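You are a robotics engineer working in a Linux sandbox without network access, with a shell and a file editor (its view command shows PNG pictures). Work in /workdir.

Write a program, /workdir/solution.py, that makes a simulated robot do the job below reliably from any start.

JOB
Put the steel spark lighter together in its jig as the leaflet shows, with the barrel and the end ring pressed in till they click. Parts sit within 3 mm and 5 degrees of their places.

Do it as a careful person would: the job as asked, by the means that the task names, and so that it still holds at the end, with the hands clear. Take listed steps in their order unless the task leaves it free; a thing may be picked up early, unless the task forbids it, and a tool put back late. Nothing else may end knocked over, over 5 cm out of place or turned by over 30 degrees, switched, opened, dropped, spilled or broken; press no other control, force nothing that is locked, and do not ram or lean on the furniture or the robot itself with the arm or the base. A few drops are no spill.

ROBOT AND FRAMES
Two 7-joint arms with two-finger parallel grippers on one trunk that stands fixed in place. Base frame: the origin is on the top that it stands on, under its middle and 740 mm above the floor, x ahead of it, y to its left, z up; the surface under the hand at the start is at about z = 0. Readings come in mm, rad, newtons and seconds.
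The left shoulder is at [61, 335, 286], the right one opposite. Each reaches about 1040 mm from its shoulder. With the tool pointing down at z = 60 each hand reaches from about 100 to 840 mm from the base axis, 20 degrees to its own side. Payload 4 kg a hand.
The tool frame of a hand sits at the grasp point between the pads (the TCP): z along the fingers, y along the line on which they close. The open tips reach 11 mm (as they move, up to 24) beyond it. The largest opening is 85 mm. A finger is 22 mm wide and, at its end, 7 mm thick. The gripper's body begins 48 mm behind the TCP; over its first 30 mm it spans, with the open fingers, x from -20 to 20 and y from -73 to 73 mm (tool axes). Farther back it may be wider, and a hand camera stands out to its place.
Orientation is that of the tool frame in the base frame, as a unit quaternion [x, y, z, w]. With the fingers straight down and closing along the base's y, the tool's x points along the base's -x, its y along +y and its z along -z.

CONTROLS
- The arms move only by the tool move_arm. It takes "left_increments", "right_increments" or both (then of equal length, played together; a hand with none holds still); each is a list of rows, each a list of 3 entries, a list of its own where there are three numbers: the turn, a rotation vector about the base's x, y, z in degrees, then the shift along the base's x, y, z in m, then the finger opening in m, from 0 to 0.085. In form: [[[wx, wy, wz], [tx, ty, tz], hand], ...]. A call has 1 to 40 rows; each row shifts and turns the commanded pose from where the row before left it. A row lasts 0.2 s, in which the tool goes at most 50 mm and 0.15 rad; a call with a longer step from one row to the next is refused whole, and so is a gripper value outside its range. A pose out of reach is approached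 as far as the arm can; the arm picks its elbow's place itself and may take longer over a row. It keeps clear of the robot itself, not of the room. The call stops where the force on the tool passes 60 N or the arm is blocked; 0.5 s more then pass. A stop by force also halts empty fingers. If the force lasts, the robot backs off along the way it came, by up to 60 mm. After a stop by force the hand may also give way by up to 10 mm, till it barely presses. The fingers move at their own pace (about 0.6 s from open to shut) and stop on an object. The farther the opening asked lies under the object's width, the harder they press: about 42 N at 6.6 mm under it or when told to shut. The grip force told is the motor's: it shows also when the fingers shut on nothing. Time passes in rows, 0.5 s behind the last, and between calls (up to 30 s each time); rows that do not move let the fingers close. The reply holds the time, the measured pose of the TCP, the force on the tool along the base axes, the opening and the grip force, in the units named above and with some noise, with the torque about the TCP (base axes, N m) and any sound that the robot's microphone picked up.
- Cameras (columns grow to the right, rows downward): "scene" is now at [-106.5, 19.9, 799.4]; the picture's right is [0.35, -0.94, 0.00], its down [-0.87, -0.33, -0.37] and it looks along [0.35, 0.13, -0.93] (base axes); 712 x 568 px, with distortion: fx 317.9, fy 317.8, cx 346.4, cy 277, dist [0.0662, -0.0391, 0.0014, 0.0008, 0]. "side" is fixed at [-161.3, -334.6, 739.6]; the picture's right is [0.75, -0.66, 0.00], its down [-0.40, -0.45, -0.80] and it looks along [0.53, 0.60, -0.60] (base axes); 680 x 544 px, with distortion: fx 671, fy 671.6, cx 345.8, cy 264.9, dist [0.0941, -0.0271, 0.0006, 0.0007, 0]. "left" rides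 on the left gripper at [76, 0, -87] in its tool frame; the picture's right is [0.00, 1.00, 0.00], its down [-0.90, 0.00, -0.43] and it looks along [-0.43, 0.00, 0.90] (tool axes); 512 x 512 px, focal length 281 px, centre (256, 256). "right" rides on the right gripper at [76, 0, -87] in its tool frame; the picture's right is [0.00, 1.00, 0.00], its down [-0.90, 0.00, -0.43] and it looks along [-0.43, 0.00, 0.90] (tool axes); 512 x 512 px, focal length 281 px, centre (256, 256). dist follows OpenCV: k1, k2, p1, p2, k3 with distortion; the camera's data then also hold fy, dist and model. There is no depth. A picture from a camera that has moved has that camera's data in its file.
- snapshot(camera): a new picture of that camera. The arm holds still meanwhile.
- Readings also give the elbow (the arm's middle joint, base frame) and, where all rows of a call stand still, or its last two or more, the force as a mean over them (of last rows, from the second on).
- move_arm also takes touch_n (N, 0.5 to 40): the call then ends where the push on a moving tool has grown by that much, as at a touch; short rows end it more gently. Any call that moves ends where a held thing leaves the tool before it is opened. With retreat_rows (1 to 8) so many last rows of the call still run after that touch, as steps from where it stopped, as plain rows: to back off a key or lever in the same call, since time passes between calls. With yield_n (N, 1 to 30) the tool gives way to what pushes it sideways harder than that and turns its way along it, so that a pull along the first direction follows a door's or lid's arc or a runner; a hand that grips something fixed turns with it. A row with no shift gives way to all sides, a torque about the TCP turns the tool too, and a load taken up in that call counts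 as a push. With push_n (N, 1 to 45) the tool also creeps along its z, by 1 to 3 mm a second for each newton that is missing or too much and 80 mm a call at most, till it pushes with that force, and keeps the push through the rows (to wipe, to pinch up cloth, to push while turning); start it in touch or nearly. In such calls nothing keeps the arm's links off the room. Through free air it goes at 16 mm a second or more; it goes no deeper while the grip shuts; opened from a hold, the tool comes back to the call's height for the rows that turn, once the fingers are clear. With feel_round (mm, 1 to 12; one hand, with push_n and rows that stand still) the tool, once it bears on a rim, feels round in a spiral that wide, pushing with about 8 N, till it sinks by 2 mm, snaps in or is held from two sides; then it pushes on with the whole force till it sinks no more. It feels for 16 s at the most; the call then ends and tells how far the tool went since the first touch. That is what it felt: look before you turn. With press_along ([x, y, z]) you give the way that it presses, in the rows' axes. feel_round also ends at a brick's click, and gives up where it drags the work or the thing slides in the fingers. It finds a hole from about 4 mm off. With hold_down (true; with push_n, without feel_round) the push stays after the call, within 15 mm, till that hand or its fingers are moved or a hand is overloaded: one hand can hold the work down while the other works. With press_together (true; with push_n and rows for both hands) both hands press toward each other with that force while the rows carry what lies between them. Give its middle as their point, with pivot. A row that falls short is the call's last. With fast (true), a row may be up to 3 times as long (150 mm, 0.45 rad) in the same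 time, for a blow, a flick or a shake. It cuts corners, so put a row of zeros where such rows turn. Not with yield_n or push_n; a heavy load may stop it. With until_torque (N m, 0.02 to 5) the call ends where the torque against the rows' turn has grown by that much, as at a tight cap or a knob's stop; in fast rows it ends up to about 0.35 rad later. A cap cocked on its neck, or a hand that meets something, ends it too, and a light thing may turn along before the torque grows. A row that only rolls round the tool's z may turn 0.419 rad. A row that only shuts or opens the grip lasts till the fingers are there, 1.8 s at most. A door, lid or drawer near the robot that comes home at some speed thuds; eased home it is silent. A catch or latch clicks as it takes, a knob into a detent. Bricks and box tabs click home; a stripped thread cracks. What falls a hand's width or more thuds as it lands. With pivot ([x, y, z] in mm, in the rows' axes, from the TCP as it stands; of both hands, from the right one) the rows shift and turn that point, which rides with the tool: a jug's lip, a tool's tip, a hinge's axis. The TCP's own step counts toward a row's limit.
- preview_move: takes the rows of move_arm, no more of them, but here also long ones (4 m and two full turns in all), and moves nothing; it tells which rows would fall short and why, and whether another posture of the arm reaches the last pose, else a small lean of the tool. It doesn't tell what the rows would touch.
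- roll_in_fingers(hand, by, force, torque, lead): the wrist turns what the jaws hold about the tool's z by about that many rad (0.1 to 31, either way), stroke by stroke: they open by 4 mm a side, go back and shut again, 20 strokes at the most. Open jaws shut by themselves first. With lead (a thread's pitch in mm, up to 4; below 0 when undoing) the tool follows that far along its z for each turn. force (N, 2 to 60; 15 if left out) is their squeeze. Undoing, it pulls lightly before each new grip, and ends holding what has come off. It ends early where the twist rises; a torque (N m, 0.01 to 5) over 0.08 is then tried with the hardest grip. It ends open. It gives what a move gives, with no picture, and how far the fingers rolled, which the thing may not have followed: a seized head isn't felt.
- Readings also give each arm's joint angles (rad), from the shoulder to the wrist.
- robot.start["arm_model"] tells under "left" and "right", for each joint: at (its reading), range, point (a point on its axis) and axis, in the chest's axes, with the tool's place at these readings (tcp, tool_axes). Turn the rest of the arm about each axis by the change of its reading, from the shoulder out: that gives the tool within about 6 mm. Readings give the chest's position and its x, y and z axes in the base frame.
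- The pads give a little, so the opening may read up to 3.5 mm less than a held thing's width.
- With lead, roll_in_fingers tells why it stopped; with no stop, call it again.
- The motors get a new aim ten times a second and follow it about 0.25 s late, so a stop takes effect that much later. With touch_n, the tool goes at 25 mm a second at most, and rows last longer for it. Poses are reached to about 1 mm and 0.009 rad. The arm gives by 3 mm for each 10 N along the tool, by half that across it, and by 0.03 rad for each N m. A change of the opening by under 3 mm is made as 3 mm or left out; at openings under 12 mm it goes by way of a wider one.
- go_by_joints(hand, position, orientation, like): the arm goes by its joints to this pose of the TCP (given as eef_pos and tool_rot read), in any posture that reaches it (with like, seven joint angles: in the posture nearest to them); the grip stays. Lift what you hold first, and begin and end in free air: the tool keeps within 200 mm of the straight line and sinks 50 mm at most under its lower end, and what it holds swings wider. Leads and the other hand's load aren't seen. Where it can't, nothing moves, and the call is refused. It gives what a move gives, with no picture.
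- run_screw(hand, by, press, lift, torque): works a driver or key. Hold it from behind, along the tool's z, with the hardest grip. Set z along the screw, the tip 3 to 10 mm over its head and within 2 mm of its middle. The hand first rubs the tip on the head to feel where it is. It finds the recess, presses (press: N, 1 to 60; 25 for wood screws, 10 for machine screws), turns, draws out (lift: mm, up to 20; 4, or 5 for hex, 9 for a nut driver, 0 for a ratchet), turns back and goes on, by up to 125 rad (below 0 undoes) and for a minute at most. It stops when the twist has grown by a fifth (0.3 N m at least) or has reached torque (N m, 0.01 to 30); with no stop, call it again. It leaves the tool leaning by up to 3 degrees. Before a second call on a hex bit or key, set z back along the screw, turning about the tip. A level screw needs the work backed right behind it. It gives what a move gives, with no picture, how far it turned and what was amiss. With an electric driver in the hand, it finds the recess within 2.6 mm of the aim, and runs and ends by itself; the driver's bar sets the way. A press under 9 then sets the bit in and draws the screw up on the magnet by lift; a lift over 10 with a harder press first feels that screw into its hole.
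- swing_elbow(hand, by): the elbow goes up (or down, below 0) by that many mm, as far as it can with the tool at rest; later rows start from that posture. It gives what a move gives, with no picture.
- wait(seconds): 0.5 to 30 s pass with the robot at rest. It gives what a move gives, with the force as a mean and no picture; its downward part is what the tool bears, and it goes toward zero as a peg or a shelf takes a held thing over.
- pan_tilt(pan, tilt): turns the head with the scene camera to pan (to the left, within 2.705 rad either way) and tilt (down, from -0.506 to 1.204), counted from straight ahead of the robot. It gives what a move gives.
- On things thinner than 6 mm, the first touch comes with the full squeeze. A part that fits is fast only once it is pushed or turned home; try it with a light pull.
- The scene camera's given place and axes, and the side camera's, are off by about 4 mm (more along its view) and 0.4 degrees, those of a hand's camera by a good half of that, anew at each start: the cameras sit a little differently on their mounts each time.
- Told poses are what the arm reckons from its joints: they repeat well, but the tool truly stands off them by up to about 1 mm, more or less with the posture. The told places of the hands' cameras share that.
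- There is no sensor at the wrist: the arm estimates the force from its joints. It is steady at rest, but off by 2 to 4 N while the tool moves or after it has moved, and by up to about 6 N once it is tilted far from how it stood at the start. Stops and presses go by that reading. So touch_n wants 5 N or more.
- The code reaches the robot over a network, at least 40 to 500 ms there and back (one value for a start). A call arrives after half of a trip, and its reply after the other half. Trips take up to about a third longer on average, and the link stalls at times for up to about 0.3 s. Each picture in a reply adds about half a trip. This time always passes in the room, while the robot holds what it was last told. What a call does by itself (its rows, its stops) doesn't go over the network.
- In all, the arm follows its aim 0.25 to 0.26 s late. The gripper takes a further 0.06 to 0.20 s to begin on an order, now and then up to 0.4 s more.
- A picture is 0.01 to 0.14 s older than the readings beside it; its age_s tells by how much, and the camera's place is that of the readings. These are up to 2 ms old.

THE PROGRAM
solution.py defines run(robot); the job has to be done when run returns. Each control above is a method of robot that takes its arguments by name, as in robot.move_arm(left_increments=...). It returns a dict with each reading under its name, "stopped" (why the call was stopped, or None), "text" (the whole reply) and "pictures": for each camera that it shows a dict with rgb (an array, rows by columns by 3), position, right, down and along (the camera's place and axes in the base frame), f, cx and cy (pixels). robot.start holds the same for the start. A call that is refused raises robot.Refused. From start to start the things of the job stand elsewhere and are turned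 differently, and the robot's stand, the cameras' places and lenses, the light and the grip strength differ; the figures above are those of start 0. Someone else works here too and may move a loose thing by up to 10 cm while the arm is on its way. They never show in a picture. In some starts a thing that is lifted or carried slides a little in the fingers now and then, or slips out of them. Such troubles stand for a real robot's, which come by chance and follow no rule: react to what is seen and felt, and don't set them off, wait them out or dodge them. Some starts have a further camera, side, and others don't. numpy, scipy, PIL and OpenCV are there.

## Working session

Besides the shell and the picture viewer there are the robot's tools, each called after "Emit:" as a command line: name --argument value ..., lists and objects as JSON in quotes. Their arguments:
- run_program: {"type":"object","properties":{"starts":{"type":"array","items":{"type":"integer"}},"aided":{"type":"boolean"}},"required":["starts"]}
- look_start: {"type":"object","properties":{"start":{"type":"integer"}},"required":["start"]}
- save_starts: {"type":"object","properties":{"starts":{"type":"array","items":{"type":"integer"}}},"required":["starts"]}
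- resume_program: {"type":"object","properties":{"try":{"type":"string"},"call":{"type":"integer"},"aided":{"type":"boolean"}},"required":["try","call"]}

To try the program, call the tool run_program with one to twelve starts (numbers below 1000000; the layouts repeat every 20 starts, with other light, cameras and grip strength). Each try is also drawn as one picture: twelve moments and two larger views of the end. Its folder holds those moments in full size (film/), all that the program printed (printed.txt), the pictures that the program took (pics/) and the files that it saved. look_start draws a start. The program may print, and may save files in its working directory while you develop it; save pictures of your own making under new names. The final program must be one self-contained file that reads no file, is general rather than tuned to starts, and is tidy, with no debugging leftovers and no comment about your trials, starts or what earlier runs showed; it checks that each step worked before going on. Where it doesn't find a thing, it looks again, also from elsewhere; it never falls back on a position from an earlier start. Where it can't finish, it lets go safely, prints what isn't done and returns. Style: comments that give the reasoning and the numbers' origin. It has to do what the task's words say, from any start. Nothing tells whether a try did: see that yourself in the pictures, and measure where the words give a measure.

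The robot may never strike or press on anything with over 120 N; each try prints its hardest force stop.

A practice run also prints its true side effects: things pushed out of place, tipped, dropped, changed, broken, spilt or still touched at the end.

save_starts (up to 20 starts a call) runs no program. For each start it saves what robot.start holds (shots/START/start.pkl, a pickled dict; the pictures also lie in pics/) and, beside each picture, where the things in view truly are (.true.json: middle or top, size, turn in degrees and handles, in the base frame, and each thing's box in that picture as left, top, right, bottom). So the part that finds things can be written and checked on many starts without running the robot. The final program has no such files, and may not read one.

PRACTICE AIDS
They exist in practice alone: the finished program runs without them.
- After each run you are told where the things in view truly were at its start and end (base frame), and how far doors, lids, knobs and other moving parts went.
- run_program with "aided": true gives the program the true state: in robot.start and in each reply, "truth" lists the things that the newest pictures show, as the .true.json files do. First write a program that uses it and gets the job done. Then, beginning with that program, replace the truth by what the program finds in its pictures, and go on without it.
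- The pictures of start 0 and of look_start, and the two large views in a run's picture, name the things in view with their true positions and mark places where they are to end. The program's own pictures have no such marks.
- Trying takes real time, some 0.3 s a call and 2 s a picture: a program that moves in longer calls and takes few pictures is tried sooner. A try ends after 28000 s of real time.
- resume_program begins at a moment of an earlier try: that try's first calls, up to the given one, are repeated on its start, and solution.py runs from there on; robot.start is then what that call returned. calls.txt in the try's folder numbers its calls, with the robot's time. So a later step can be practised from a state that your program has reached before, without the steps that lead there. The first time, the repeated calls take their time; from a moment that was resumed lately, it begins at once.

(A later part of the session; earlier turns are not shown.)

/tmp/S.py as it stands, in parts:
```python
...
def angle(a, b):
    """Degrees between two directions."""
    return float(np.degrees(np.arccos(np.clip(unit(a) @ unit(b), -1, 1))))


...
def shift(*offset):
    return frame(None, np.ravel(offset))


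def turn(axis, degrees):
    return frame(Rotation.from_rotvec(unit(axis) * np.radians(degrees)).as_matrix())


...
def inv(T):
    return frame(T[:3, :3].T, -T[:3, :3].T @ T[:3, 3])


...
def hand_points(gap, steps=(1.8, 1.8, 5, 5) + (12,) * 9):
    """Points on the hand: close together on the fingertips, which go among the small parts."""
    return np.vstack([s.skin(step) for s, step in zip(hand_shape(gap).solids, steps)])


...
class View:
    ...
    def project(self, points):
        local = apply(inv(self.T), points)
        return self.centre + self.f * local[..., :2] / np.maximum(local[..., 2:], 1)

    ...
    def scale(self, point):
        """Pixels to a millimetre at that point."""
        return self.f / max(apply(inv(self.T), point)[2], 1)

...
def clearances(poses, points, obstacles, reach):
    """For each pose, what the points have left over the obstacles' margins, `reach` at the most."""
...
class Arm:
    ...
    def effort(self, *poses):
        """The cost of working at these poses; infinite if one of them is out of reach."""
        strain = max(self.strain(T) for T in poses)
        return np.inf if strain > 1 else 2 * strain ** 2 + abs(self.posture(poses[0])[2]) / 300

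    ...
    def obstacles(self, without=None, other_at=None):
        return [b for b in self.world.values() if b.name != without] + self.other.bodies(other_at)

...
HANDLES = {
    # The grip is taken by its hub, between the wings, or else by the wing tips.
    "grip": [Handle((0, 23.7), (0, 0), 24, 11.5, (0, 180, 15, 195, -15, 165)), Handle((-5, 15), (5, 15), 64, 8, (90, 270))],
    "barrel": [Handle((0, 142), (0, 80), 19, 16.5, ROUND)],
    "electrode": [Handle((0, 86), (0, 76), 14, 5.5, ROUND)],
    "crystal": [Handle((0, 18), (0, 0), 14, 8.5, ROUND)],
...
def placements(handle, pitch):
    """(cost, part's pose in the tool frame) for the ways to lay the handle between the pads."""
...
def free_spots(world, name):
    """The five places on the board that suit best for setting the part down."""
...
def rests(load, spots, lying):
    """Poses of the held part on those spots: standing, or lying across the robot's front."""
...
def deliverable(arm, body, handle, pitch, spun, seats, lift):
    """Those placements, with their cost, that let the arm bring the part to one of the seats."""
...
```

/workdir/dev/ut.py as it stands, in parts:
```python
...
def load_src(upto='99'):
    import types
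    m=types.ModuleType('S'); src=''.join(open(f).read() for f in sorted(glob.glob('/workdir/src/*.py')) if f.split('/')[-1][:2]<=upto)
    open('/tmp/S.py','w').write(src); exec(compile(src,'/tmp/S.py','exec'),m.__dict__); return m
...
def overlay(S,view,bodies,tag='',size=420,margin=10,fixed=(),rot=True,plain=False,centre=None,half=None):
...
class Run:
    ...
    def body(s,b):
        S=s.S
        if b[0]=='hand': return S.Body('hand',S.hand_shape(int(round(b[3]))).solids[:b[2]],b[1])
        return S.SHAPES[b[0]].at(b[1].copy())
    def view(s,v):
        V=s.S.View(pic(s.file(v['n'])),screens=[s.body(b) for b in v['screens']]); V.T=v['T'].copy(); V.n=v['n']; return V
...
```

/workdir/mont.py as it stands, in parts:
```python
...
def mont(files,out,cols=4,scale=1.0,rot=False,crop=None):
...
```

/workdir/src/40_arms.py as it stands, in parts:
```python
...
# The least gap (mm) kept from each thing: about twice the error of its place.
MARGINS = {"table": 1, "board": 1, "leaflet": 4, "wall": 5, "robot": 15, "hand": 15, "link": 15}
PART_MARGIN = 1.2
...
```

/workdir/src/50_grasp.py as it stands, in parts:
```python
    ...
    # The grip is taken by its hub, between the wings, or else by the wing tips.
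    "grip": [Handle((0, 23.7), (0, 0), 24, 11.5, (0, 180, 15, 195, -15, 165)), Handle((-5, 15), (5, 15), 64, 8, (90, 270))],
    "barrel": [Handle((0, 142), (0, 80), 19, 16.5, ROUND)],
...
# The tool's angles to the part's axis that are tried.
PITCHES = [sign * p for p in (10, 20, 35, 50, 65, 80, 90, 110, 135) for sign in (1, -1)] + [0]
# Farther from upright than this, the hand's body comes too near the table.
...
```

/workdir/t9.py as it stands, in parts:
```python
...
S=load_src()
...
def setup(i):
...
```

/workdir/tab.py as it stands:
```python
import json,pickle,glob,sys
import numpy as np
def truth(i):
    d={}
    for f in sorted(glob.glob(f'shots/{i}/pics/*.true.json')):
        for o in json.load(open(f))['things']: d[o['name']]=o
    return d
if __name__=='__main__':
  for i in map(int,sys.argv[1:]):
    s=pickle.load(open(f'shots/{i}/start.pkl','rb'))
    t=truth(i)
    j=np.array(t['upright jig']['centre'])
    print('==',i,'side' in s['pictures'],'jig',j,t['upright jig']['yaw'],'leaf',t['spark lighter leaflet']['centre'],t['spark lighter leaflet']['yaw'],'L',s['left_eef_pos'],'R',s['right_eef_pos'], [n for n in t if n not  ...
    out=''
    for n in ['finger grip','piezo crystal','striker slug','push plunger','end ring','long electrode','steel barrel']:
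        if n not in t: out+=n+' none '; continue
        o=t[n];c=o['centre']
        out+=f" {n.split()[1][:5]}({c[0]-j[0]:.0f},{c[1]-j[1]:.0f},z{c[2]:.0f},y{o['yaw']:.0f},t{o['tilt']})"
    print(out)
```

View /workdir/a.png

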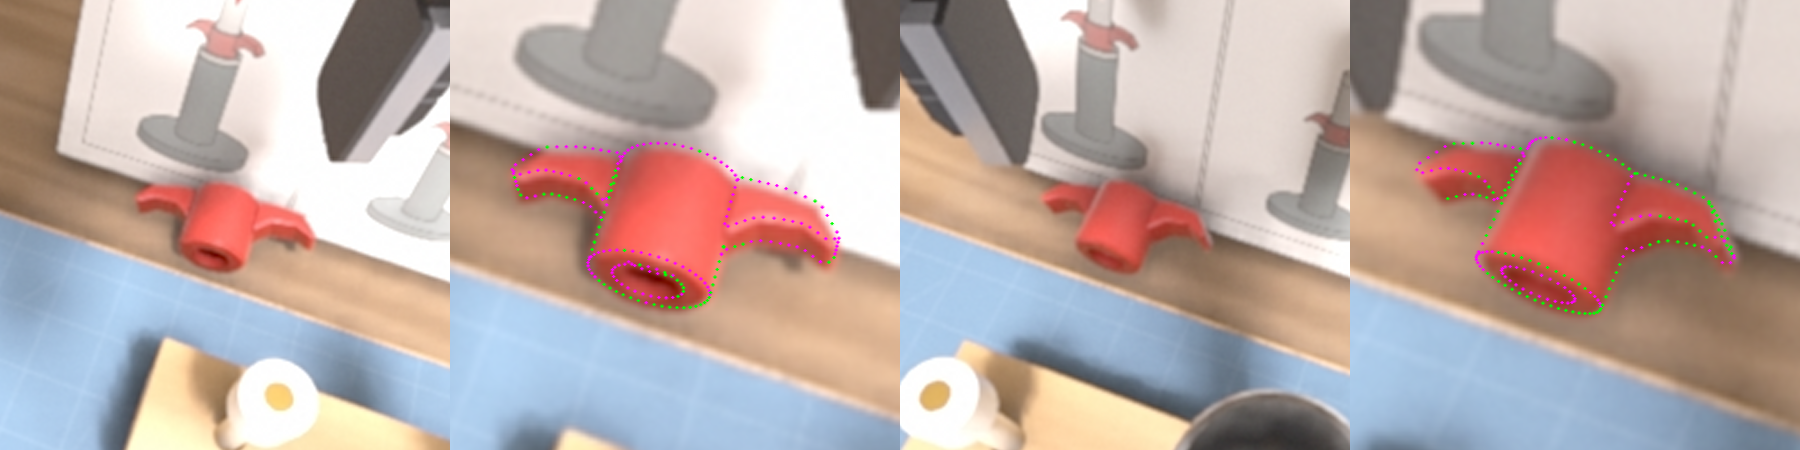

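```bash
cd /workdir && cat > t13.py <<'EOF'
from t9 import *
J=setup(3); w=J.world; body=w['grip']; h=S.HANDLES['grip'][-1]; sp=S.free_spots(w,'grip'); print(np.array(sp)[:,:2])
for arm in J.arms:
  obs=arm.obstacles('grip',arm.other.home)
  for pitch in (65,80,90,110,-65,-80,-90,-110):
    for spin in h.spins:
        P=body.T@S.turn(S.Z,spin); T=P@S.inv(S.placements(h,pitch)[0][1]); lean=S.angle(T[:3,2],-S.Z)
        if lean>56: continue
        spun=S.inv(P)@body.T; D=S.deliverable(arm,body,h,pitch,spun,lambda l:S.rests(l,sp,True),40)
        print(arm.side,pitch,spin,'lean %.0f'%lean,'camx %.1f'%T[0,0],'effort %.1f'%arm.effort(T,S.shift(0,0,40)@T),len(S.placements(h,pitch)),len(D))
        for c,held in D:
            T=P@S.inv(held); 
            bad={b.name:round(float(min(S.clearances([T],S.hand_points(g),[b],3)[0] for g in (64,73))),1) for b in obs}
            print('     %.1f'%c,(held@[0,0,15,1])[:3],{k:v for k,v in bad.items() if v<3}, 'self %.1f'%S.clearances([T],S.hand_points(73),[body],3)[0])
EOF
OMP_NUM_THREADS=1 python t13.py
```

```text
[[ 285.  -80.]
 [ 285.  170.]
 [ 320.  220.]
 [ 285.  220.]
 [ 285. -130.]]
left 65 90 lean 24 camx 0.9 effort 0.0 35 29
     0.6 [ 0.89  0.   12.79] {'table': -4.2, 'leaflet': -68.4} self 3.0
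     0.8 [-2.11  0.   12.79] {'table': -5.3, 'leaflet': -66.1} self 3.0
     0.9 [ 0.89  0.   13.79] {'table': -3.3, 'leaflet': -67.7} self 3.0
     0.9 [ 3.89  0.   12.79] {'table': -3.2, 'leaflet': -68.2} self 3.0
     1.1 [-2.11  0.   13.79] {'table': -4.4, 'leaflet': -65.5} self 3.0
     1.2 [ 3.89  0.   13.79] {'table': -2.3, 'leaflet': -68.2} self 3.0
     1.2 [ 6.89  0.   12.79] {'table': -2.2, 'leaflet': -65.2} self 3.0
     1.3 [ 0.89  0.   14.79] {'table': -2.4, 'leaflet': -67.1} self 3.0
     1.4 [-5.11  0.   13.79] {'table': -5.4, 'leaflet': -64.6} self 3.0
     1.5 [ 6.89  0.   13.79] {'table': -1.2, 'leaflet': -65.2} self 3.0
     1.5 [-2.11  0.   14.79] {'table': -3.5, 'leaflet': -64.8} self 3.0
     1.6 [ 3.89  0.   14.79] {'table': -1.4, 'leaflet': -68.2} self 3.0
     1.7 [ 0.89  0.   15.79] {'table': -1.5, 'leaflet': -66.4} self 3.0
     1.8 [-5.11  0.   14.79] {'table': -4.5, 'leaflet': -64.7} self 3.0
     1.9 [ 6.89  0.   14.79] {'table': -0.3, 'leaflet': -65.2} self 3.0
     2.0 [ 3.89  0.   15.79] {'table': -0.5, 'leaflet': -68.3} self 3.0
     2.0 [-2.11  0.   15.79] {'table': -2.5, 'leaflet': -64.2} self 3.0
     2.1 [ 0.89  0.   16.79] {'table': -0.6, 'leaflet': -65.8} self 3.0
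     2.3 [ 6.89  0.   15.79] {'table': 0.6, 'leaflet': -65.3} self 3.0
     2.3 [-5.11  0.   15.79] {'table': -3.6, 'leaflet': -64.5} self 3.0
     2.4 [ 3.89  0.   16.79] {'table': 0.5, 'leaflet': -68.1} self 3.0
     2.4 [-2.11  0.   16.79] {'table': -1.6, 'leaflet': -63.5} self 3.0
     2.7 [ 6.89  0.   16.79] {'table': 1.5, 'leaflet': -65.3} self 3.0
     2.7 [-5.11  0.   16.79] {'table': -2.7, 'leaflet': -64.5} self 3.0
     2.7 [ 9.89  0.   13.79] {'table': -0.2, 'board': 0.6, 'leaflet': -64.9} self 3.0
     2.8 [ 9.89  0.   14.79] {'table': 0.7, 'board': 1.0, 'leaflet': -64.2} self 3.0
     2.9 [ 9.89  0.   15.79] {'table': 1.6, 'board': 1.3, 'leaflet': -63.6} self 3.0
     3.1 [-8.11  0.   15.79] {'table': -4.6, 'leaflet': -67.5} self 3.0
     3.1 [ 9.89  0.   16.79] {'table': 2.6, 'board': 1.7, 'leaflet': -62.9} self 3.0
left 80 90 lean 13 camx 1.0 effort 0.1 40 38
     0.3 [-0.87  0.   12.4 ] {'table': -2.6, 'leaflet': -59.1} self 3.0
     0.4 [ 2.13  0.   12.4 ] {'table': -2.3, 'leaflet': -61.5} self 3.0
     0.5 [-0.87  0.   13.4 ] {'table': -1.6, 'leaflet': -58.9} self 3.0
     0.6 [ 2.13  0.   13.4 ] {'table': -1.3, 'leaflet': -61.1} self 3.0
     0.6 [-3.87  0.   12.4 ] {'table': -2.9, 'leaflet': -61.8} self 3.0
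     0.7 [ 5.13  0.   12.4 ] {'table': -2.0, 'leaflet': -59.5} self 3.0
     0.8 [-3.87  0.   13.4 ] {'table': -1.9, 'leaflet': -61.4} self 3.0
     0.9 [ 5.13  0.   13.4 ] {'table': -1.0, 'leaflet': -59.2} self 3.0
     0.9 [-0.87  0.   14.4 ] {'table': -0.6, 'leaflet': -58.6} self 3.0
     0.9 [-6.87  0.   12.4 ] {'table': -3.2, 'leaflet': -59.1} self 3.0
     1.0 [ 2.13  0.   14.4 ] {'table': -0.3, 'leaflet': -60.6} self 3.0
     1.0 [ 8.13  0.   12.4 ] {'table': -1.7, 'board': 2.0, 'leaflet': -56.8} self 3.0
     1.1 [-6.87  0.   13.4 ] {'table': -2.2, 'leaflet': -58.7} self 3.0
     1.2 [-3.87  0.   14.4 ] {'table': -0.9, 'leaflet': -61.0} self 3.0
     1.2 [ 8.13  0.   13.4 ] {'table': -0.7, 'board': 2.1, 'leaflet': -56.6} self 3.0
     1.3 [ 5.13  0.   14.4 ] {'table': -0.0, 'leaflet': -59.0} self 3.0
     1.3 [-0.87  0.   15.4 ] {'table': 0.3, 'leaflet': -58.4} self 3.0
     1.4 [ 2.13  0.   15.4 ] {'table': 0.6, 'leaflet': -60.2} self 3.0
     1.5 [-6.87  0.   14.4 ] {'table': -1.2, 'leaflet': -58.3} self 3.0
     1.6 [ 8.13  0.   14.4 ] {'table': 0.3, 'board': 2.2, 'leaflet': -56.4} self 3.0
     1.6 [-3.87  0.   15.4 ] {'table': 0.0, 'leaflet': -60.6} self 3.0
     1.7 [ 5.13  0.   15.4 ] {'table': 0.9, 'leaflet': -58.8} self 3.0
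     1.7 [-0.87  0.   16.4 ] {'table': 1.3, 'leaflet': -58.1} self 3.0
     1.7 [ 2.13  0.   16.4 ] {'table': 1.6, 'leaflet': -59.8} self 3.0
     1.9 [-6.87  0.   15.4 ] {'table': -0.3, 'leaflet': -57.9} self 3.0
     2.0 [ 8.13  0.   15.4 ] {'table': 1.2, 'board': 2.3, 'leaflet': -56.2} self 3.0
     2.0 [-3.87  0.   16.4 ] {'table': 1.0, 'leaflet': -60.1} self 3.0
     2.0 [ 5.13  0.   16.4 ] {'table': 1.9, 'leaflet': -58.5} self 3.0
     2.1 [-0.87  0.   17.4 ] {'table': 2.3, 'leaflet': -57.9} self 3.0
     2.1 [ 2.13  0.   17.4 ] {'table': 2.6, 'leaflet': -59.3} self 3.0
     2.3 [-6.87  0.   16.4 ] {'table': 0.7, 'leaflet': -57.4} self 3.0
     2.3 [ 8.13  0.   16.4 ] {'table': 2.2, 'board': 2.4, 'leaflet': -56.0} self 3.0
     2.4 [-3.87  0.   17.4 ] {'table': 2.0, 'leaflet': -59.7} self 3.0
     2.4 [ 5.13  0.   17.4 ] {'table': 2.9, 'leaflet': -58.3} self 3.0
     2.7 [-6.87  0.   17.4 ] {'table': 1.7, 'leaflet': -57.0} self 3.0
     2.7 [ 8.13  0.   17.4 ] {'board': 2.5, 'leaflet': -55.8} self 3.0
     2.7 [-9.87  0.   11.4 ] {'table': -4.5, 'leaflet': -57.2} self 3.0
     2.9 [-9.87  0.   12.4 ] {'table': -3.5, 'leaflet': -57.0} self 3.0
left 90 90 lean 12 camx 1.0 effort inf 46 46
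     0.1 [-0.    0.   12.33] {'table': -2.3, 'leaflet': -44.8} self 3.0
     0.2 [-0.    0.   13.33] {'table': -1.3, 'leaflet': -44.4} self 3.0
     0.4 [ 3.    0.   12.33] {'table': -2.5, 'leaflet': -42.0} self 3.0
     0.4 [-3.    0.   12.33] {'table': -2.1, 'leaflet': -47.0} self 3.0
     0.5 [ 3.    0.   13.33] {'table': -1.5, 'leaflet': -41.6} self 3.0
     0.5 [-3.    0.   13.33] {'table': -1.1, 'leaflet': -46.6} self 3.0
     0.6 [-0.    0.   14.33] {'table': -0.3, 'leaflet': -44.0} self 3.0
     0.7 [ 6.    0.   12.33] {'table': -2.7, 'leaflet': -39.3} self 3.0
     0.7 [-6.    0.   12.33] {'table': -1.8, 'leaflet': -49.7} self 3.0
     0.8 [ 6.    0.   13.33] {'table': -1.7, 'leaflet': -38.9} self 3.0
     0.8 [-6.    0.   13.33] {'table': -0.9, 'leaflet': -49.3} self 3.0
     0.9 [ 3.    0.   14.33] {'table': -0.5, 'leaflet': -41.2} self 3.0
     0.9 [-3.    0.   14.33] {'table': -0.1, 'leaflet': -46.2} self 3.0
     1.0 [-9.    0.    8.33] {'table': -5.5, 'leaflet': -54.1} self 3.0
     1.0 [9.   0.   8.33] {'table': -6.8, 'board': 1.0, 'leaflet': -38.7} self 3.0
     1.0 [-0.    0.   15.33] {'table': 0.7, 'leaflet': -43.6} self 3.0
     1.0 [ 9.    0.   10.33] {'table': -4.9, 'board': 1.0, 'leaflet': -37.9} self 3.0
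     1.0 [-9.    0.   10.33] {'table': -3.6, 'leaflet': -53.3} self 3.0
     1.2 [ 9.    0.   11.33] {'table': -3.9, 'board': 0.9, 'leaflet': -37.5} self 3.0
     1.2 [-9.    0.   11.33] {'table': -2.6, 'leaflet': -52.9} self 3.0
     1.2 [ 6.    0.   14.33] {'table': -0.7, 'leaflet': -38.5} self 3.0
     1.2 [-6.    0.   14.33] {'table': 0.1, 'leaflet': -48.9} self 3.0
     1.3 [ 3.    0.   15.33] {'table': 0.4, 'leaflet': -40.8} self 3.0
     1.3 [-3.    0.   15.33] {'table': 0.9, 'leaflet': -45.8} self 3.0
     1.4 [-0.    0.   16.33] {'table': 1.6, 'leaflet': -43.2} self 3.0
     1.4 [ 9.    0.   12.33] {'table': -2.9, 'board': 0.9, 'leaflet': -37.1} self 3.0
     1.4 [-9.    0.   12.33] {'table': -1.6, 'leaflet': -52.5} self 3.0
     1.6 [ 6.    0.   15.33] {'table': 0.2, 'leaflet': -38.1} self 3.0
     1.6 [-6.    0.   15.33] {'table': 1.1, 'leaflet': -48.5} self 3.0
     1.7 [ 3.    0.   16.33] {'table': 1.4, 'leaflet': -40.4} self 3.0
     1.7 [-3.    0.   16.33] {'table': 1.8, 'leaflet': -45.4} self 3.0
     1.7 [ 9.    0.   13.33] {'table': -1.9, 'board': 1.0, 'leaflet': -36.7} self 3.0
     1.7 [-9.    0.   13.33] {'table': -0.7, 'leaflet': -52.1} self 3.0
     1.7 [-0.    0.   17.33] {'table': 2.6, 'leaflet': -42.8} self 3.0
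     2.0 [ 6.    0.   16.33] {'table': 1.2, 'leaflet': -37.7} self 3.0
     2.0 [-6.    0.   16.33] {'table': 2.1, 'leaflet': -48.1} self 3.0
     2.0 [ 9.    0.   14.33] {'table': -1.0, 'board': 0.9, 'leaflet': -36.3} self 3.0
     2.0 [-9.    0.   14.33] {'table': 0.3, 'leaflet': -51.7} self 3.0
     2.0 [ 3.    0.   17.33] {'table': 2.4, 'leaflet': -40.0} self 3.0
     2.0 [-3.    0.   17.33] {'table': 2.8, 'leaflet': -45.0} self 3.0
     2.3 [ 9.    0.   15.33] {'table': 0.0, 'board': 1.0, 'leaflet': -35.9} self 3.0
     2.3 [-9.    0.   15.33] {'table': 1.3, 'leaflet': -51.3} self 3.0
     2.3 [ 6.    0.   17.33] {'table': 2.2, 'leaflet': -37.3} self 3.0
     2.3 [-6.    0.   17.33] {'leaflet': -47.7} self 3.0
     2.6 [ 9.    0.   16.33] {'table': 1.0, 'board': 0.9, 'leaflet': -35.5} self 3.0
     2.6 [-9.    0.   16.33] {'table': 2.3, 'leaflet': -50.8} self 3.0
left 110 90 lean 27 camx 0.9 effort inf 31 30
     1.4 [-1.29  0.   12.63] {'table': -4.7, 'leaflet': -6.4, 'electrode': -3.8} self 3.0
     1.5 [ 1.71  0.   12.63] {'table': -5.9, 'leaflet': -4.2, 'electrode': -4.0} self 3.0
     1.6 [-1.29  0.   13.63] {'table': -3.8, 'leaflet': -5.7, 'electrode': -3.5} self 3.0
     1.7 [-4.29  0.   12.63] {'table': -3.5, 'leaflet': -8.6, 'electrode': -5.0} self 3.0
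     1.8 [ 1.71  0.   13.63] {'table': -5.0, 'leaflet': -3.5, 'electrode': -3.1} self 3.0
     1.8 [ 4.71  0.   12.63] {'table': -7.1, 'board': 0.8, 'leaflet': -2.1, 'electrode': -5.2} self 3.0
     1.9 [-4.29  0.   13.63] {'table': -2.6, 'leaflet': -7.9, 'electrode': -4.1} self 3.0
     2.0 [-7.29  0.   12.63] {'table': -2.2, 'leaflet': -10.7, 'electrode': -3.8} self 3.0
     2.0 [-1.29  0.   14.63] {'table': -2.9, 'leaflet': -5.0, 'electrode': -3.1} self 3.0
     2.1 [ 4.71  0.   13.63] {'table': -6.2, 'board': 0.4, 'leaflet': -1.4, 'electrode': -4.3} self 3.0
     2.2 [ 1.71  0.   14.63] {'table': -4.1, 'leaflet': -2.8, 'electrode': -2.3} self 3.0
     2.2 [-7.29  0.   13.63] {'table': -1.4, 'leaflet': -10.0, 'electrode': -2.9} self 3.0
     2.3 [-4.29  0.   14.63] {'table': -1.7, 'leaflet': -7.2, 'electrode': -3.2} self 3.0
     2.4 [-1.29  0.   15.63] {'table': -2.0, 'leaflet': -4.3, 'electrode': -2.6} self 3.0
     2.5 [ 4.71  0.   14.63] {'table': -5.3, 'board': 0.4, 'leaflet': -0.7, 'electrode': -3.4} self 3.0
     2.5 [ 7.71  0.   13.63] {'table': -7.4, 'board': -2.2, 'leaflet': 0.8, 'electrode': -4.6} self 3.0
     2.6 [ 1.71  0.   15.63] {'table': -3.2, 'leaflet': -2.2, 'electrode': -3.0} self 3.0
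     2.6 [-7.29  0.   14.63] {'table': -0.5, 'leaflet': -9.3, 'electrode': -2.1} self 3.0
     2.7 [-4.29  0.   15.63] {'table': -0.8, 'leaflet': -6.5, 'electrode': -2.3} self 3.0
     2.8 [-1.29  0.   16.63] {'table': -1.1, 'leaflet': -3.6, 'electrode': -2.2} self 3.0
     2.9 [ 4.71  0.   15.63] {'table': -4.4, 'board': 0.8, 'leaflet': 0.0, 'electrode': -2.5} self 3.0
     3.0 [ 7.71  0.   14.63] {'table': -6.5, 'board': -1.5, 'leaflet': 1.5, 'electrode': -4.1} self 3.0
     3.0 [-7.29  0.   15.63] {'table': 0.4, 'leaflet': -8.6, 'electrode': -1.9} self 3.0
     3.0 [ 1.71  0.   16.63] {'table': -2.3, 'leaflet': -1.5, 'electrode': -3.4} self 3.0
     3.1 [-4.29  0.   16.63] {'table': 0.1, 'leaflet': -5.8, 'electrode': -1.6} self 3.0
     3.3 [ 4.71  0.   16.63] {'table': -3.5, 'board': 0.8, 'leaflet': 0.7, 'electrode': -3.0} self 3.0
     3.4 [ 7.71  0.   15.63] {'table': -5.6, 'board': -2.0, 'leaflet': 2.2, 'electrode': -3.2} self 3.0
     3.4 [-7.29  0.   16.63] {'table': 1.3, 'leaflet': -7.9, 'electrode': -2.8} self 3.0
     3.8 [ 7.71  0.   16.63] {'table': -4.7, 'board': -1.4, 'leaflet': 2.9, 'electrode': -3.2} self 3.0
     4.0 [-10.29   0.    14.63] {'table': 0.7, 'leaflet': -11.5, 'electrode': -4.9} self 3.0
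left -65 270 lean 24 camx -0.9 effort inf 34 28
     1.7 [ 0.89  0.   12.86] {'table': -4.8, 'leaflet': -50.4} self 3.0
     1.7 [-2.11  0.   12.86] {'table': -3.8, 'leaflet': -47.8} self 3.0
     2.0 [ 0.89  0.   13.86] {'table': -3.9, 'leaflet': -50.4} self 3.0
     2.0 [-2.11  0.   13.86] {'table': -2.8, 'leaflet': -47.8} self 3.0
     2.0 [-5.11  0.   12.86] {'table': -2.7, 'leaflet': -44.8} self 3.0
     2.3 [ 3.89  0.   13.86] {'table': -4.9, 'leaflet': -53.1} self 3.0
     2.3 [-5.11  0.   13.86] {'table': -1.8, 'leaflet': -44.8} self 3.0
     2.3 [-8.11  0.   11.86] {'table': -2.6, 'board': 1.6, 'leaflet': -41.8} self 3.0
     2.4 [-2.11  0.   14.86] {'table': -1.9, 'leaflet': -47.8} self 3.0
     2.4 [ 0.89  0.   14.86] {'table': -3.0, 'leaflet': -50.4} self 3.0
     2.4 [-8.11  0.   12.86] {'table': -1.7, 'board': 2.0, 'leaflet': -41.9} self 3.0
     2.7 [-5.11  0.   14.86] {'table': -0.9, 'leaflet': -44.8} self 3.0
     2.7 [-8.11  0.   13.86] {'table': -0.8, 'board': 2.3, 'leaflet': -41.9} self 3.0
     2.7 [ 3.89  0.   14.86] {'table': -4.0, 'leaflet': -53.2} self 3.0
     2.8 [-2.11  0.   15.86] {'table': -1.0, 'leaflet': -47.9} self 3.0
     2.9 [ 0.89  0.   15.86] {'table': -2.1, 'leaflet': -50.5} self 3.0
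     3.0 [-8.11  0.   14.86] {'table': 0.2, 'board': 2.7, 'leaflet': -41.9} self 3.0
     3.1 [ 6.89  0.   14.86] {'table': -5.1, 'leaflet': -56.0} self 3.0
     3.1 [-5.11  0.   15.86] {'table': 0.0, 'leaflet': -44.9} self 3.0
     3.2 [ 3.89  0.   15.86] {'table': -3.1, 'leaflet': -53.2} self 3.0
     3.2 [-2.11  0.   16.86] {'table': -0.1, 'leaflet': -47.9} self 3.0
     3.3 [ 0.89  0.   16.86] {'table': -1.1, 'leaflet': -50.5} self 3.0
     3.4 [-8.11  0.   15.86] {'table': 1.1, 'leaflet': -41.9} self 3.0
     3.5 [-5.11  0.   16.86] {'table': 0.9, 'leaflet': -44.9} self 3.0
     3.5 [ 6.89  0.   15.86] {'table': -4.2, 'leaflet': -56.0} self 3.0
     3.6 [ 3.89  0.   16.86] {'table': -2.2, 'leaflet': -53.2} self 3.0
     3.8 [-8.11  0.   16.86] {'table': 2.0, 'leaflet': -41.9} self 3.0
     3.9 [ 6.89  0.   16.86] {'table': -3.2, 'leaflet': -56.0} self 3.0
left -80 270 lean 13 camx -1.0 effort inf 41 41
     0.9 [-0.87  0.   12.25] {'table': -2.6, 'leaflet': -24.2} self 3.0
     1.0 [-0.87  0.   13.25] {'table': -1.6, 'leaflet': -23.9} self 3.0
     1.0 [ 2.13  0.   12.25] {'table': -2.9, 'leaflet': -27.1} self 3.0
     1.2 [-3.87  0.   12.25] {'table': -2.3, 'leaflet': -21.3} self 3.0
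     1.2 [ 2.13  0.   13.25] {'table': -1.9, 'leaflet': -26.9} self 3.0
     1.3 [-3.87  0.   13.25] {'table': -1.3, 'leaflet': -21.0} self 3.0
     1.3 [ 5.13  0.   12.25] {'table': -3.2, 'leaflet': -30.0} self 3.0
     1.4 [-0.87  0.   14.25] {'table': -0.6, 'leaflet': -23.7} self 3.0
     1.5 [-6.87  0.   12.25] {'table': -2.0, 'leaflet': -19.1} self 3.0
     1.5 [ 5.13  0.   13.25] {'table': -2.2, 'leaflet': -29.8} self 3.0
     1.6 [ 2.13  0.   14.25] {'table': -0.9, 'leaflet': -26.6} self 3.0
     1.6 [-6.87  0.   13.25] {'table': -1.0, 'leaflet': -18.8} self 3.0
     1.6 [ 8.13  0.   12.25] {'table': -3.5, 'leaflet': -32.2} self 3.0
     1.7 [-3.87  0.   14.25] {'table': -0.3, 'leaflet': -20.8} self 3.0
     1.8 [-0.87  0.   15.25] {'table': 0.4, 'leaflet': -23.5} self 3.0
     1.9 [ 5.13  0.   14.25] {'table': -1.2, 'leaflet': -29.5} self 3.0
     1.9 [ 8.13  0.   13.25] {'table': -2.5, 'leaflet': -32.0} self 3.0
     2.0 [ 2.13  0.   15.25] {'table': 0.1, 'leaflet': -26.4} self 3.0
     2.0 [-6.87  0.   14.25] {'table': -0.0, 'leaflet': -18.6} self 3.0
     2.1 [-3.87  0.   15.25] {'table': 0.7, 'leaflet': -20.6} self 3.0
     2.1 [-0.87  0.   16.25] {'table': 1.3, 'leaflet': -23.2} self 3.0
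< truncated lines 204-399 >
...5} self 3.0
     1.6 [ 3.    0.   16.33] {'table': 1.4, 'leaflet': -40.4} self 3.0
     1.6 [-3.    0.   16.33] {'table': 1.8, 'leaflet': -45.4} self 3.0
     1.7 [ 9.    0.   13.33] {'table': -1.9, 'board': 1.0, 'leaflet': -36.7} self 3.0
     1.7 [-9.    0.   13.33] {'table': -0.7, 'leaflet': -52.1} self 3.0
     1.7 [-0.    0.   17.33] {'table': 2.6, 'leaflet': -42.8} self 3.0
     1.9 [ 6.    0.   16.33] {'table': 1.2, 'leaflet': -37.7} self 3.0
     1.9 [-6.    0.   16.33] {'table': 2.1, 'leaflet': -48.1} self 3.0
     2.0 [ 9.    0.   14.33] {'table': -1.0, 'board': 0.9, 'leaflet': -36.3} self 3.0
     2.0 [-9.    0.   14.33] {'table': 0.3, 'leaflet': -51.7} self 3.0
     2.0 [ 3.    0.   17.33] {'table': 2.4, 'leaflet': -40.0} self 3.0
     2.0 [-3.    0.   17.33] {'table': 2.8, 'leaflet': -45.0} self 3.0
     2.3 [ 9.    0.   15.33] {'table': 0.0, 'board': 1.0, 'leaflet': -35.9} self 3.0
     2.3 [-9.    0.   15.33] {'table': 1.3, 'leaflet': -51.3} self 3.0
     2.3 [ 6.    0.   17.33] {'table': 2.2, 'leaflet': -37.3} self 3.0
     2.3 [-6.    0.   17.33] {'leaflet': -47.7} self 3.0
     2.6 [ 9.    0.   16.33] {'table': 1.0, 'board': 0.9, 'leaflet': -35.5} self 3.0
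     2.6 [-9.    0.   16.33] {'table': 2.3, 'leaflet': -50.8} self 3.0
right 110 90 lean 27 camx 0.9 effort 0.5 31 30
     1.0 [-1.29  0.   12.63] {'table': -4.7, 'leaflet': -6.4, 'electrode': -3.8} self 3.0
     1.0 [ 1.71  0.   12.63] {'table': -5.9, 'leaflet': -4.2, 'electrode': -4.0} self 3.0
     1.2 [-1.29  0.   13.63] {'table': -3.8, 'leaflet': -5.7, 'electrode': -3.5} self 3.0
     1.3 [-4.29  0.   12.63] {'table': -3.5, 'leaflet': -8.6, 'electrode': -5.0} self 3.0
     1.3 [ 1.71  0.   13.63] {'table': -5.0, 'leaflet': -3.5, 'electrode': -3.1} self 3.0
     1.3 [ 4.71  0.   12.63] {'table': -7.1, 'board': 0.8, 'leaflet': -2.1, 'electrode': -5.2} self 3.0
     1.5 [-4.29  0.   13.63] {'table': -2.6, 'leaflet': -7.9, 'electrode': -4.1} self 3.0
     1.6 [-7.29  0.   12.63] {'table': -2.2, 'leaflet': -10.7, 'electrode': -3.8} self 3.0
     1.6 [-1.29  0.   14.63] {'table': -2.9, 'leaflet': -5.0, 'electrode': -3.1} self 3.0
     1.6 [ 4.71  0.   13.63] {'table': -6.2, 'board': 0.4, 'leaflet': -1.4, 'electrode': -4.3} self 3.0
     1.7 [ 1.71  0.   14.63] {'table': -4.1, 'leaflet': -2.8, 'electrode': -2.3} self 3.0
     1.8 [-7.29  0.   13.63] {'table': -1.4, 'leaflet': -10.0, 'electrode': -2.9} self 3.0
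     1.9 [-4.29  0.   14.63] {'table': -1.7, 'leaflet': -7.2, 'electrode': -3.2} self 3.0
     1.9 [-1.29  0.   15.63] {'table': -2.0, 'leaflet': -4.3, 'electrode': -2.6} self 3.0
     2.0 [ 4.71  0.   14.63] {'table': -5.3, 'board': 0.4, 'leaflet': -0.7, 'electrode': -3.4} self 3.0
     2.1 [ 7.71  0.   13.63] {'table': -7.4, 'board': -2.2, 'leaflet': 0.8, 'electrode': -4.6} self 3.0
     2.1 [ 1.71  0.   15.63] {'table': -3.2, 'leaflet': -2.2, 'electrode': -3.0} self 3.0
     2.2 [-7.29  0.   14.63] {'table': -0.5, 'leaflet': -9.3, 'electrode': -2.1} self 3.0
     2.2 [-4.29  0.   15.63] {'table': -0.8, 'leaflet': -6.5, 'electrode': -2.3} self 3.0
     2.3 [-1.29  0.   16.63] {'table': -1.1, 'leaflet': -3.6, 'electrode': -2.2} self 3.0
     2.4 [ 4.71  0.   15.63] {'table': -4.4, 'board': 0.8, 'leaflet': 0.0, 'electrode': -2.5} self 3.0
     2.5 [ 7.71  0.   14.63] {'table': -6.5, 'board': -1.5, 'leaflet': 1.5, 'electrode': -4.1} self 3.0
     2.5 [-7.29  0.   15.63] {'table': 0.4, 'leaflet': -8.6, 'electrode': -1.9} self 3.0
     2.6 [ 1.71  0.   16.63] {'table': -2.3, 'leaflet': -1.5, 'electrode': -3.4} self 3.0
     2.6 [-4.29  0.   16.63] {'table': 0.1, 'leaflet': -5.8, 'electrode': -1.6} self 3.0
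     2.9 [ 4.71  0.   16.63] {'table': -3.5, 'board': 0.8, 'leaflet': 0.7, 'electrode': -3.0} self 3.0
     2.9 [ 7.71  0.   15.63] {'table': -5.6, 'board': -2.0, 'leaflet': 2.2, 'electrode': -3.2} self 3.0
     2.9 [-7.29  0.   16.63] {'table': 1.3, 'leaflet': -7.9, 'electrode': -2.8} self 3.0
     3.3 [ 7.71  0.   16.63] {'table': -4.7, 'board': -1.4, 'leaflet': 2.9, 'electrode': -3.2} self 3.0
     3.5 [-10.29   0.    14.63] {'table': 0.7, 'leaflet': -11.5, 'electrode': -4.9} self 3.0
right -65 270 lean 24 camx -0.9 effort inf 34 28
     1.2 [ 0.89  0.   12.86] {'table': -4.8, 'leaflet': -50.4} self 3.0
     1.3 [-2.11  0.   12.86] {'table': -3.8, 'leaflet': -47.8} self 3.0
     1.5 [ 0.89  0.   13.86] {'table': -3.9, 'leaflet': -50.4} self 3.0
     1.5 [-2.11  0.   13.86] {'table': -2.8, 'leaflet': -47.8} self 3.0
     1.6 [-5.11  0.   12.86] {'table': -2.7, 'leaflet': -44.8} self 3.0
     1.8 [ 3.89  0.   13.86] {'table': -4.9, 'leaflet': -53.1} self 3.0
     1.8 [-5.11  0.   13.86] {'table': -1.8, 'leaflet': -44.8} self 3.0
     1.9 [-8.11  0.   11.86] {'table': -2.6, 'board': 1.6, 'leaflet': -41.8} self 3.0
     1.9 [-2.11  0.   14.86] {'table': -1.9, 'leaflet': -47.8} self 3.0
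     2.0 [ 0.89  0.   14.86] {'table': -3.0, 'leaflet': -50.4} self 3.0
     2.0 [-8.11  0.   12.86] {'table': -1.7, 'board': 2.0, 'leaflet': -41.9} self 3.0
     2.2 [-5.11  0.   14.86] {'table': -0.9, 'leaflet': -44.8} self 3.0
     2.2 [-8.11  0.   13.86] {'table': -0.8, 'board': 2.3, 'leaflet': -41.9} self 3.0
     2.3 [ 3.89  0.   14.86] {'table': -4.0, 'leaflet': -53.2} self 3.0
     2.3 [-2.11  0.   15.86] {'table': -1.0, 'leaflet': -47.9} self 3.0
     2.4 [ 0.89  0.   15.86] {'table': -2.1, 'leaflet': -50.5} self 3.0
     2.6 [-8.11  0.   14.86] {'table': 0.2, 'board': 2.7, 'leaflet': -41.9} self 3.0
     2.6 [ 6.89  0.   14.86] {'table': -5.1, 'leaflet': -56.0} self 3.0
     2.6 [-5.11  0.   15.86] {'table': 0.0, 'leaflet': -44.9} self 3.0
     2.7 [ 3.89  0.   15.86] {'table': -3.1, 'leaflet': -53.2} self 3.0
     2.7 [-2.11  0.   16.86] {'table': -0.1, 'leaflet': -47.9} self 3.0
     2.8 [ 0.89  0.   16.86] {'table': -1.1, 'leaflet': -50.5} self 3.0
     2.9 [-8.11  0.   15.86] {'table': 1.1, 'leaflet': -41.9} self 3.0
     3.0 [-5.11  0.   16.86] {'table': 0.9, 'leaflet': -44.9} self 3.0
     3.0 [ 6.89  0.   15.86] {'table': -4.2, 'leaflet': -56.0} self 3.0
     3.1 [ 3.89  0.   16.86] {'table': -2.2, 'leaflet': -53.2} self 3.0
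     3.3 [-8.11  0.   16.86] {'table': 2.0, 'leaflet': -41.9} self 3.0
     3.5 [ 6.89  0.   16.86] {'table': -3.2, 'leaflet': -56.0} self 3.0
right -80 270 lean 13 camx -1.0 effort inf 41 41
     0.5 [-0.87  0.   12.25] {'table': -2.6, 'leaflet': -24.2} self 3.0
     0.7 [-0.87  0.   13.25] {'table': -1.6, 'leaflet': -23.9} self 3.0
     0.7 [ 2.13  0.   12.25] {'table': -2.9, 'leaflet': -27.1} self 3.0
     0.8 [-3.87  0.   12.25] {'table': -2.3, 'leaflet': -21.3} self 3.0
     0.8 [ 2.13  0.   13.25] {'table': -1.9, 'leaflet': -26.9} self 3.0
     1.0 [-3.87  0.   13.25] {'table': -1.3, 'leaflet': -21.0} self 3.0
     1.0 [ 5.13  0.   12.25] {'table': -3.2, 'leaflet': -30.0} self 3.0
     1.0 [-0.87  0.   14.25] {'table': -0.6, 'leaflet': -23.7} self 3.0
     1.1 [-6.87  0.   12.25] {'table': -2.0, 'leaflet': -19.1} self 3.0
     1.1 [ 5.13  0.   13.25] {'table': -2.2, 'leaflet': -29.8} self 3.0
     1.2 [ 2.13  0.   14.25] {'table': -0.9, 'leaflet': -26.6} self 3.0
     1.3 [-6.87  0.   13.25] {'table': -1.0, 'leaflet': -18.8} self 3.0
     1.3 [ 8.13  0.   12.25] {'table': -3.5, 'leaflet': -32.2} self 3.0
     1.3 [-3.87  0.   14.25] {'table': -0.3, 'leaflet': -20.8} self 3.0
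     1.4 [-0.87  0.   15.25] {'table': 0.4, 'leaflet': -23.5} self 3.0
     1.5 [ 5.13  0.   14.25] {'table': -1.2, 'leaflet': -29.5} self 3.0
     1.5 [ 8.13  0.   13.25] {'table': -2.5, 'leaflet': -32.0} self 3.0
     1.6 [ 2.13  0.   15.25] {'table': 0.1, 'leaflet': -26.4} self 3.0
     1.6 [-6.87  0.   14.25] {'table': -0.0, 'leaflet': -18.6} self 3.0
     1.7 [-3.87  0.   15.25] {'table': 0.7, 'leaflet': -20.6} self 3.0
     1.8 [-0.87  0.   16.25] {'table': 1.3, 'leaflet': -23.2} self 3.0
     1.9 [ 5.13  0.   15.25] {'table': -0.2, 'leaflet': -29.3} self 3.0
     1.9 [ 8.13  0.   14.25] {'table': -1.5, 'leaflet': -31.7} self 3.0
     2.0 [ 2.13  0.   16.25] {'table': 1.0, 'leaflet': -26.1} self 3.0
     2.0 [-6.87  0.   15.25] {'table': 1.0, 'leaflet': -18.4} self 3.0
     2.1 [-3.87  0.   16.25] {'table': 1.6, 'leaflet': -20.3} self 3.0
     2.2 [-0.87  0.   17.25] {'table': 2.3, 'leaflet': -23.0} self 3.0
     2.3 [ 5.13  0.   16.25] {'table': 0.7, 'leaflet': -29.0} self 3.0
     2.3 [ 8.13  0.   15.25] {'table': -0.5, 'leaflet': -31.5} self 3.0
     2.4 [-6.87  0.   16.25] {'table': 1.9, 'leaflet': -18.1} self 3.0
     2.4 [ 2.13  0.   17.25] {'table': 2.0, 'leaflet': -25.9} self 3.0
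     2.5 [-3.87  0.   17.25] {'table': 2.6, 'leaflet': -20.1} self 3.0
     2.7 [ 5.13  0.   17.25] {'table': 1.7, 'leaflet': -28.8} self 3.0
     2.7 [ 8.13  0.   16.25] {'table': 0.4, 'leaflet': -31.2} self 3.0
     2.7 [-9.87  0.   10.25] {'table': -3.6, 'board': 0.1, 'leaflet': -16.6} self 3.0
     2.8 [-6.87  0.   17.25] {'table': 2.9, 'leaflet': -17.9} self 3.0
     2.8 [-9.87  0.   12.25] {'table': -1.7, 'board': 0.3, 'leaflet': -16.2} self 3.0
     2.9 [-9.87  0.   13.25] {'table': -0.7, 'board': 0.4, 'leaflet': -15.9} self 3.0
     3.0 [-9.87  0.   14.25] {'table': 0.3, 'board': 0.5, 'leaflet': -15.7} self 3.0
     3.1 [ 8.13  0.   17.25] {'table': 1.4, 'leaflet': -31.0} self 3.0
     3.1 [-9.87  0.   15.25] {'table': 1.3, 'board': 0.6, 'leaflet': -15.4} self 3.0
right -90 270 lean 12 camx -1.0 effort inf 46 46
     0.0 [-0.    0.   12.33] {'table': -2.3, 'leaflet': -7.4} self 3.0
     0.2 [-0.    0.   13.33] {'table': -1.3, 'leaflet': -7.0} self 3.0
     0.3 [ 3.    0.   12.33] {'table': -2.1, 'leaflet': -10.1} self 3.0
     0.3 [-3.    0.   12.33] {'table': -2.5, 'leaflet': -4.6} self 3.0
     0.5 [ 3.    0.   13.33] {'table': -1.1, 'leaflet': -9.7} self 3.0
     0.5 [-3.    0.   13.33] {'table': -1.5, 'leaflet': -4.2} self 3.0
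     0.6 [-0.    0.   14.33] {'table': -0.3, 'leaflet': -6.6} self 3.0
     0.6 [ 6.    0.   12.33] {'table': -1.8, 'leaflet': -12.8} self 3.0
     0.6 [-6.    0.   12.33] {'table': -2.7, 'leaflet': -1.9} self 3.0
     0.8 [ 6.    0.   13.33] {'table': -0.9, 'leaflet': -12.4} self 3.0
     0.8 [-6.    0.   13.33] {'table': -1.7, 'leaflet': -1.5} self 3.0
     0.9 [-3.    0.   14.33] {'table': -0.5, 'leaflet': -3.8} self 3.0
     0.9 [ 3.    0.   14.33] {'table': -0.1, 'leaflet': -9.3} self 3.0
     0.9 [9.   0.   8.33] {'table': -5.5, 'leaflet': -17.2} self 3.0
     0.9 [-9.    0.    8.33] {'table': -6.8, 'board': 1.0, 'leaflet': -0.8} self 3.0
     1.0 [-0.    0.   15.33] {'table': 0.7, 'leaflet': -6.2} self 3.0
     1.0 [ 9.    0.   10.33] {'table': -3.6, 'leaflet': -16.4} self 3.0
     1.0 [-9.    0.   10.33] {'table': -4.9, 'board': 1.0, 'leaflet': 0.0} self 3.0
     1.2 [ 9.    0.   11.33] {'table': -2.6, 'leaflet': -16.0} self 3.0
     1.2 [-9.    0.   11.33] {'table': -3.9, 'board': 0.9, 'leaflet': 0.4} self 3.0
     1.2 [-6.    0.   14.33] {'table': -0.7, 'leaflet': -1.1} self 3.0
     1.2 [ 6.    0.   14.33] {'table': 0.1, 'leaflet': -12.0} self 3.0
     1.3 [ 3.    0.   15.33] {'table': 0.9, 'leaflet': -8.9} self 3.0
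     1.3 [-3.    0.   15.33] {'table': 0.4, 'leaflet': -3.4} self 3.0
     1.3 [-0.    0.   16.33] {'table': 1.6, 'leaflet': -5.8} self 3.0
     1.4 [ 9.    0.   12.33] {'table': -1.6, 'leaflet': -15.6} self 3.0
     1.4 [-9.    0.   12.33] {'table': -2.9, 'board': 0.9, 'leaflet': 0.8} self 3.0
     1.6 [-6.    0.   15.33] {'table': 0.2, 'leaflet': -0.7} self 3.0
     1.6 [ 6.    0.   15.33] {'table': 1.1, 'leaflet': -11.6} self 3.0
     1.6 [ 3.    0.   16.33] {'table': 1.8, 'leaflet': -8.5} self 3.0
     1.6 [-3.    0.   16.33] {'table': 1.4, 'leaflet': -3.0} self 3.0
     1.7 [ 9.    0.   13.33] {'table': -0.7, 'leaflet': -15.2} self 3.0
     1.7 [-9.    0.   13.33] {'table': -1.9, 'board': 1.0, 'leaflet': 1.3} self 3.0
     1.7 [-0.    0.   17.33] {'table': 2.6, 'leaflet': -5.4} self 3.0
     1.9 [-6.    0.   16.33] {'table': 1.2, 'leaflet': -0.3} self 3.0
     1.9 [ 6.    0.   16.33] {'table': 2.1, 'leaflet': -11.2} self 3.0
     2.0 [ 9.    0.   14.33] {'table': 0.3, 'leaflet': -14.8} self 3.0
     2.0 [-9.    0.   14.33] {'table': -1.0, 'board': 0.9, 'leaflet': 1.7} self 3.0
     2.0 [-3.    0.   17.33] {'table': 2.4, 'leaflet': -2.6} self 3.0
     2.0 [ 3.    0.   17.33] {'table': 2.8, 'leaflet': -8.1} self 3.0
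     2.3 [ 9.    0.   15.33] {'table': 1.3, 'leaflet': -14.4} self 3.0
     2.3 [-9.    0.   15.33] {'table': 0.0, 'board': 1.0, 'leaflet': 2.1} self 3.0
     2.3 [-6.    0.   17.33] {'table': 2.2, 'leaflet': 0.1} self 3.0
     2.3 [ 6.    0.   17.33] {'leaflet': -10.8} self 3.0
     2.6 [ 9.    0.   16.33] {'table': 2.3, 'leaflet': -14.0} self 3.0
     2.6 [-9.    0.   16.33] {'table': 1.0, 'board': 0.9, 'leaflet': 2.5} self 3.0
right -110 270 lean 27 camx -0.9 effort 0.6 31 29
     0.6 [ 1.71  0.   13.02] {'table': -4.1, 'leaflet': -6.4} self 3.0
     0.6 [-1.29  0.   13.02] {'table': -5.3, 'leaflet': -4.3} self 3.0
     0.9 [ 4.71  0.   13.02] {'table': -2.9, 'leaflet': -8.6} self 3.0
     0.9 [-4.29  0.   13.02] {'table': -6.5, 'board': 1.1, 'leaflet': -2.1} self 3.0
     1.0 [ 1.71  0.   14.02] {'table': -3.2, 'leaflet': -5.7} self 3.0
     1.1 [-1.29  0.   14.02] {'table': -4.4, 'leaflet': -3.6} self 3.0
     1.3 [ 7.71  0.   13.02] {'table': -1.7, 'leaflet': -10.7} self 3.0
     1.3 [ 4.71  0.   14.02] {'table': -2.0, 'leaflet': -7.9} self 3.0
     1.4 [-4.29  0.   14.02] {'table': -5.6, 'board': 0.7, 'leaflet': -1.4} self 3.0
     1.4 [ 1.71  0.   15.02] {'table': -2.3, 'leaflet': -5.0} self 3.0
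     1.5 [-1.29  0.   15.02] {'table': -3.5, 'leaflet': -2.9} self 3.0
     1.6 [ 7.71  0.   14.02] {'table': -0.8, 'leaflet': -10.0} self 3.0
     1.7 [ 4.71  0.   15.02] {'table': -1.1, 'leaflet': -7.2} self 3.0
     1.7 [-7.29  0.   14.02] {'table': -6.8, 'board': -1.6, 'leaflet': 0.8} self 3.0
     1.8 [ 1.71  0.   16.02] {'table': -1.5, 'leaflet': -4.3} self 3.0
     1.8 [-4.29  0.   15.02] {'table': -4.7, 'board': 0.9, 'leaflet': -0.7} self 3.0
     1.9 [-1.29  0.   16.02] {'table': -2.7, 'leaflet': -2.2} self 3.0
     2.0 [ 7.71  0.   15.02] {'table': 0.1, 'leaflet': -9.4} self 3.0
     2.1 [ 4.71  0.   16.02] {'table': -0.2, 'leaflet': -6.5} self 3.0
     2.1 [-7.29  0.   15.02] {'table': -6.0, 'board': -1.3, 'leaflet': 1.4} self 3.0
     2.1 [ 1.71  0.   17.02] {'table': -0.6, 'leaflet': -3.7} self 3.0
     2.2 [-4.29  0.   16.02] {'table': -3.9, 'board': 1.1, 'leaflet': -0.0} self 3.0
     2.3 [-1.29  0.   17.02] {'table': -1.8, 'leaflet': -1.5} self 3.0
     2.4 [ 7.71  0.   16.02] {'table': 1.0, 'leaflet': -8.7} self 3.0
     2.4 [ 4.71  0.   17.02] {'table': 0.6, 'leaflet': -5.8} self 3.0
     2.5 [-7.29  0.   16.02] {'table': -5.1, 'board': -1.5, 'leaflet': 2.1} self 3.0
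     2.6 [-4.29  0.   17.02] {'table': -3.0, 'board': 1.3, 'leaflet': 0.7} self 3.0
     2.7 [ 7.71  0.   17.02] {'table': 1.8, 'leaflet': -8.0} self 3.0
     3.0 [-7.29  0.   17.02] {'table': -4.2, 'board': -1.2, 'leaflet': 2.8} self 3.0
```

```bash
cd /workdir && sed -i 's/Handle((-5, 15), (5, 15), 64, 8, (90, 270))\]/Handle((-5, 15), (5, 15), 64, 8, (90, 270, 80, 100, 260, 280))]/; s/(10, 20, 35, 50, 65, 80, 90, 110, 135)/(10, 20, 35, 45, 55, 65, 80, 90, 100, 110, 135)/' src/50_grasp.py && sed -i 's/"leaflet": 4,/"leaflet": 2.5,/' src/40_arms.py && time OMP_NUM_THREADS=1 python t9.py 1 3 7 10 13 15
```

```text
1:
   grip LIE right cost 3.8 lean 2 pitch 90 top [-9.   0.  -5.5] open 80 strain 0.00 t 0.2+3.5
   crystal right cost 1.3 lean 0 pitch 0 top [  6.    0.  -10.5] open 30 strain 0.09 t 0.2+4.1
3:
   grip LIE right cost 5.4 lean 4 pitch 90 top [-15.   -0.   -5.5] open 80 strain 0.51 t 0.2+2.8
7:
   grip right* cost 2.4 lean 0 pitch 0 top [  0.    0.  -13.8] open 40 strain 0.85 t 0.1+0.7
   plunger LIE right cost 4.2 lean 10 pitch 80 top [-17.95   0.    -6.02] open 27 strain 0.26 t 0.2+5.6
10:
   slug left* cost 4.7 lean 20 pitch 20 top [-6.   0.  -6.5] open 30 strain 0.61 t 0.2+2.7
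   plunger LIE left* cost 5.3 lean 28 pitch 100 top [-17.95   0.     0.02] open 27 strain 0.01 t 0.2+3.1
   ring left cost 2.5 lean 26 pitch 10 top [ 0.   0.  -9.5] open 41 strain 0.00 t 0.1+1.1
13:
   slug right cost 2.5 lean 10 pitch 10 top [-3.   0.  -7.5] open 30 strain 0.52 t 0.2+3.6
   ring right cost 3.2 lean 1 pitch 35 top [ 3.   0.  -9.5] open 41 strain 0.18 t 0.2+1.9
15:
   ring left cost 3.4 lean 27 pitch 10 top [ 0.   0.  -9.5] open 41 strain 0.50 t 0.1+1.7
real	0m29.180s
user	0m55.650s
sys	0m0.670s
```

```bash
cd /workdir && cat > t14.py <<'EOF'
from dev.ut import *
S=load_src(); ims=[]
for d in sys.argv[1:]:
    R=Run(S,d)
    for e in R.L:
        if e[0]=='scene' and e[1].startswith('inst'):
            W={b[0]:R.body(b) for b in e[4]}; V=R.view(e[3][0]); c=W['barrel'].top
            ims.append(overlay(S,V,[W['barrel']],d[-7:]+' '+e[1][10:],250,centre=V.project(c),half=16*V.scale(c),plain=True))
mont(ims,'a.png',7)
EOF
python t14.py 012_start31 012_start34 013_start29 013_start54
```

```text
(no output)
```

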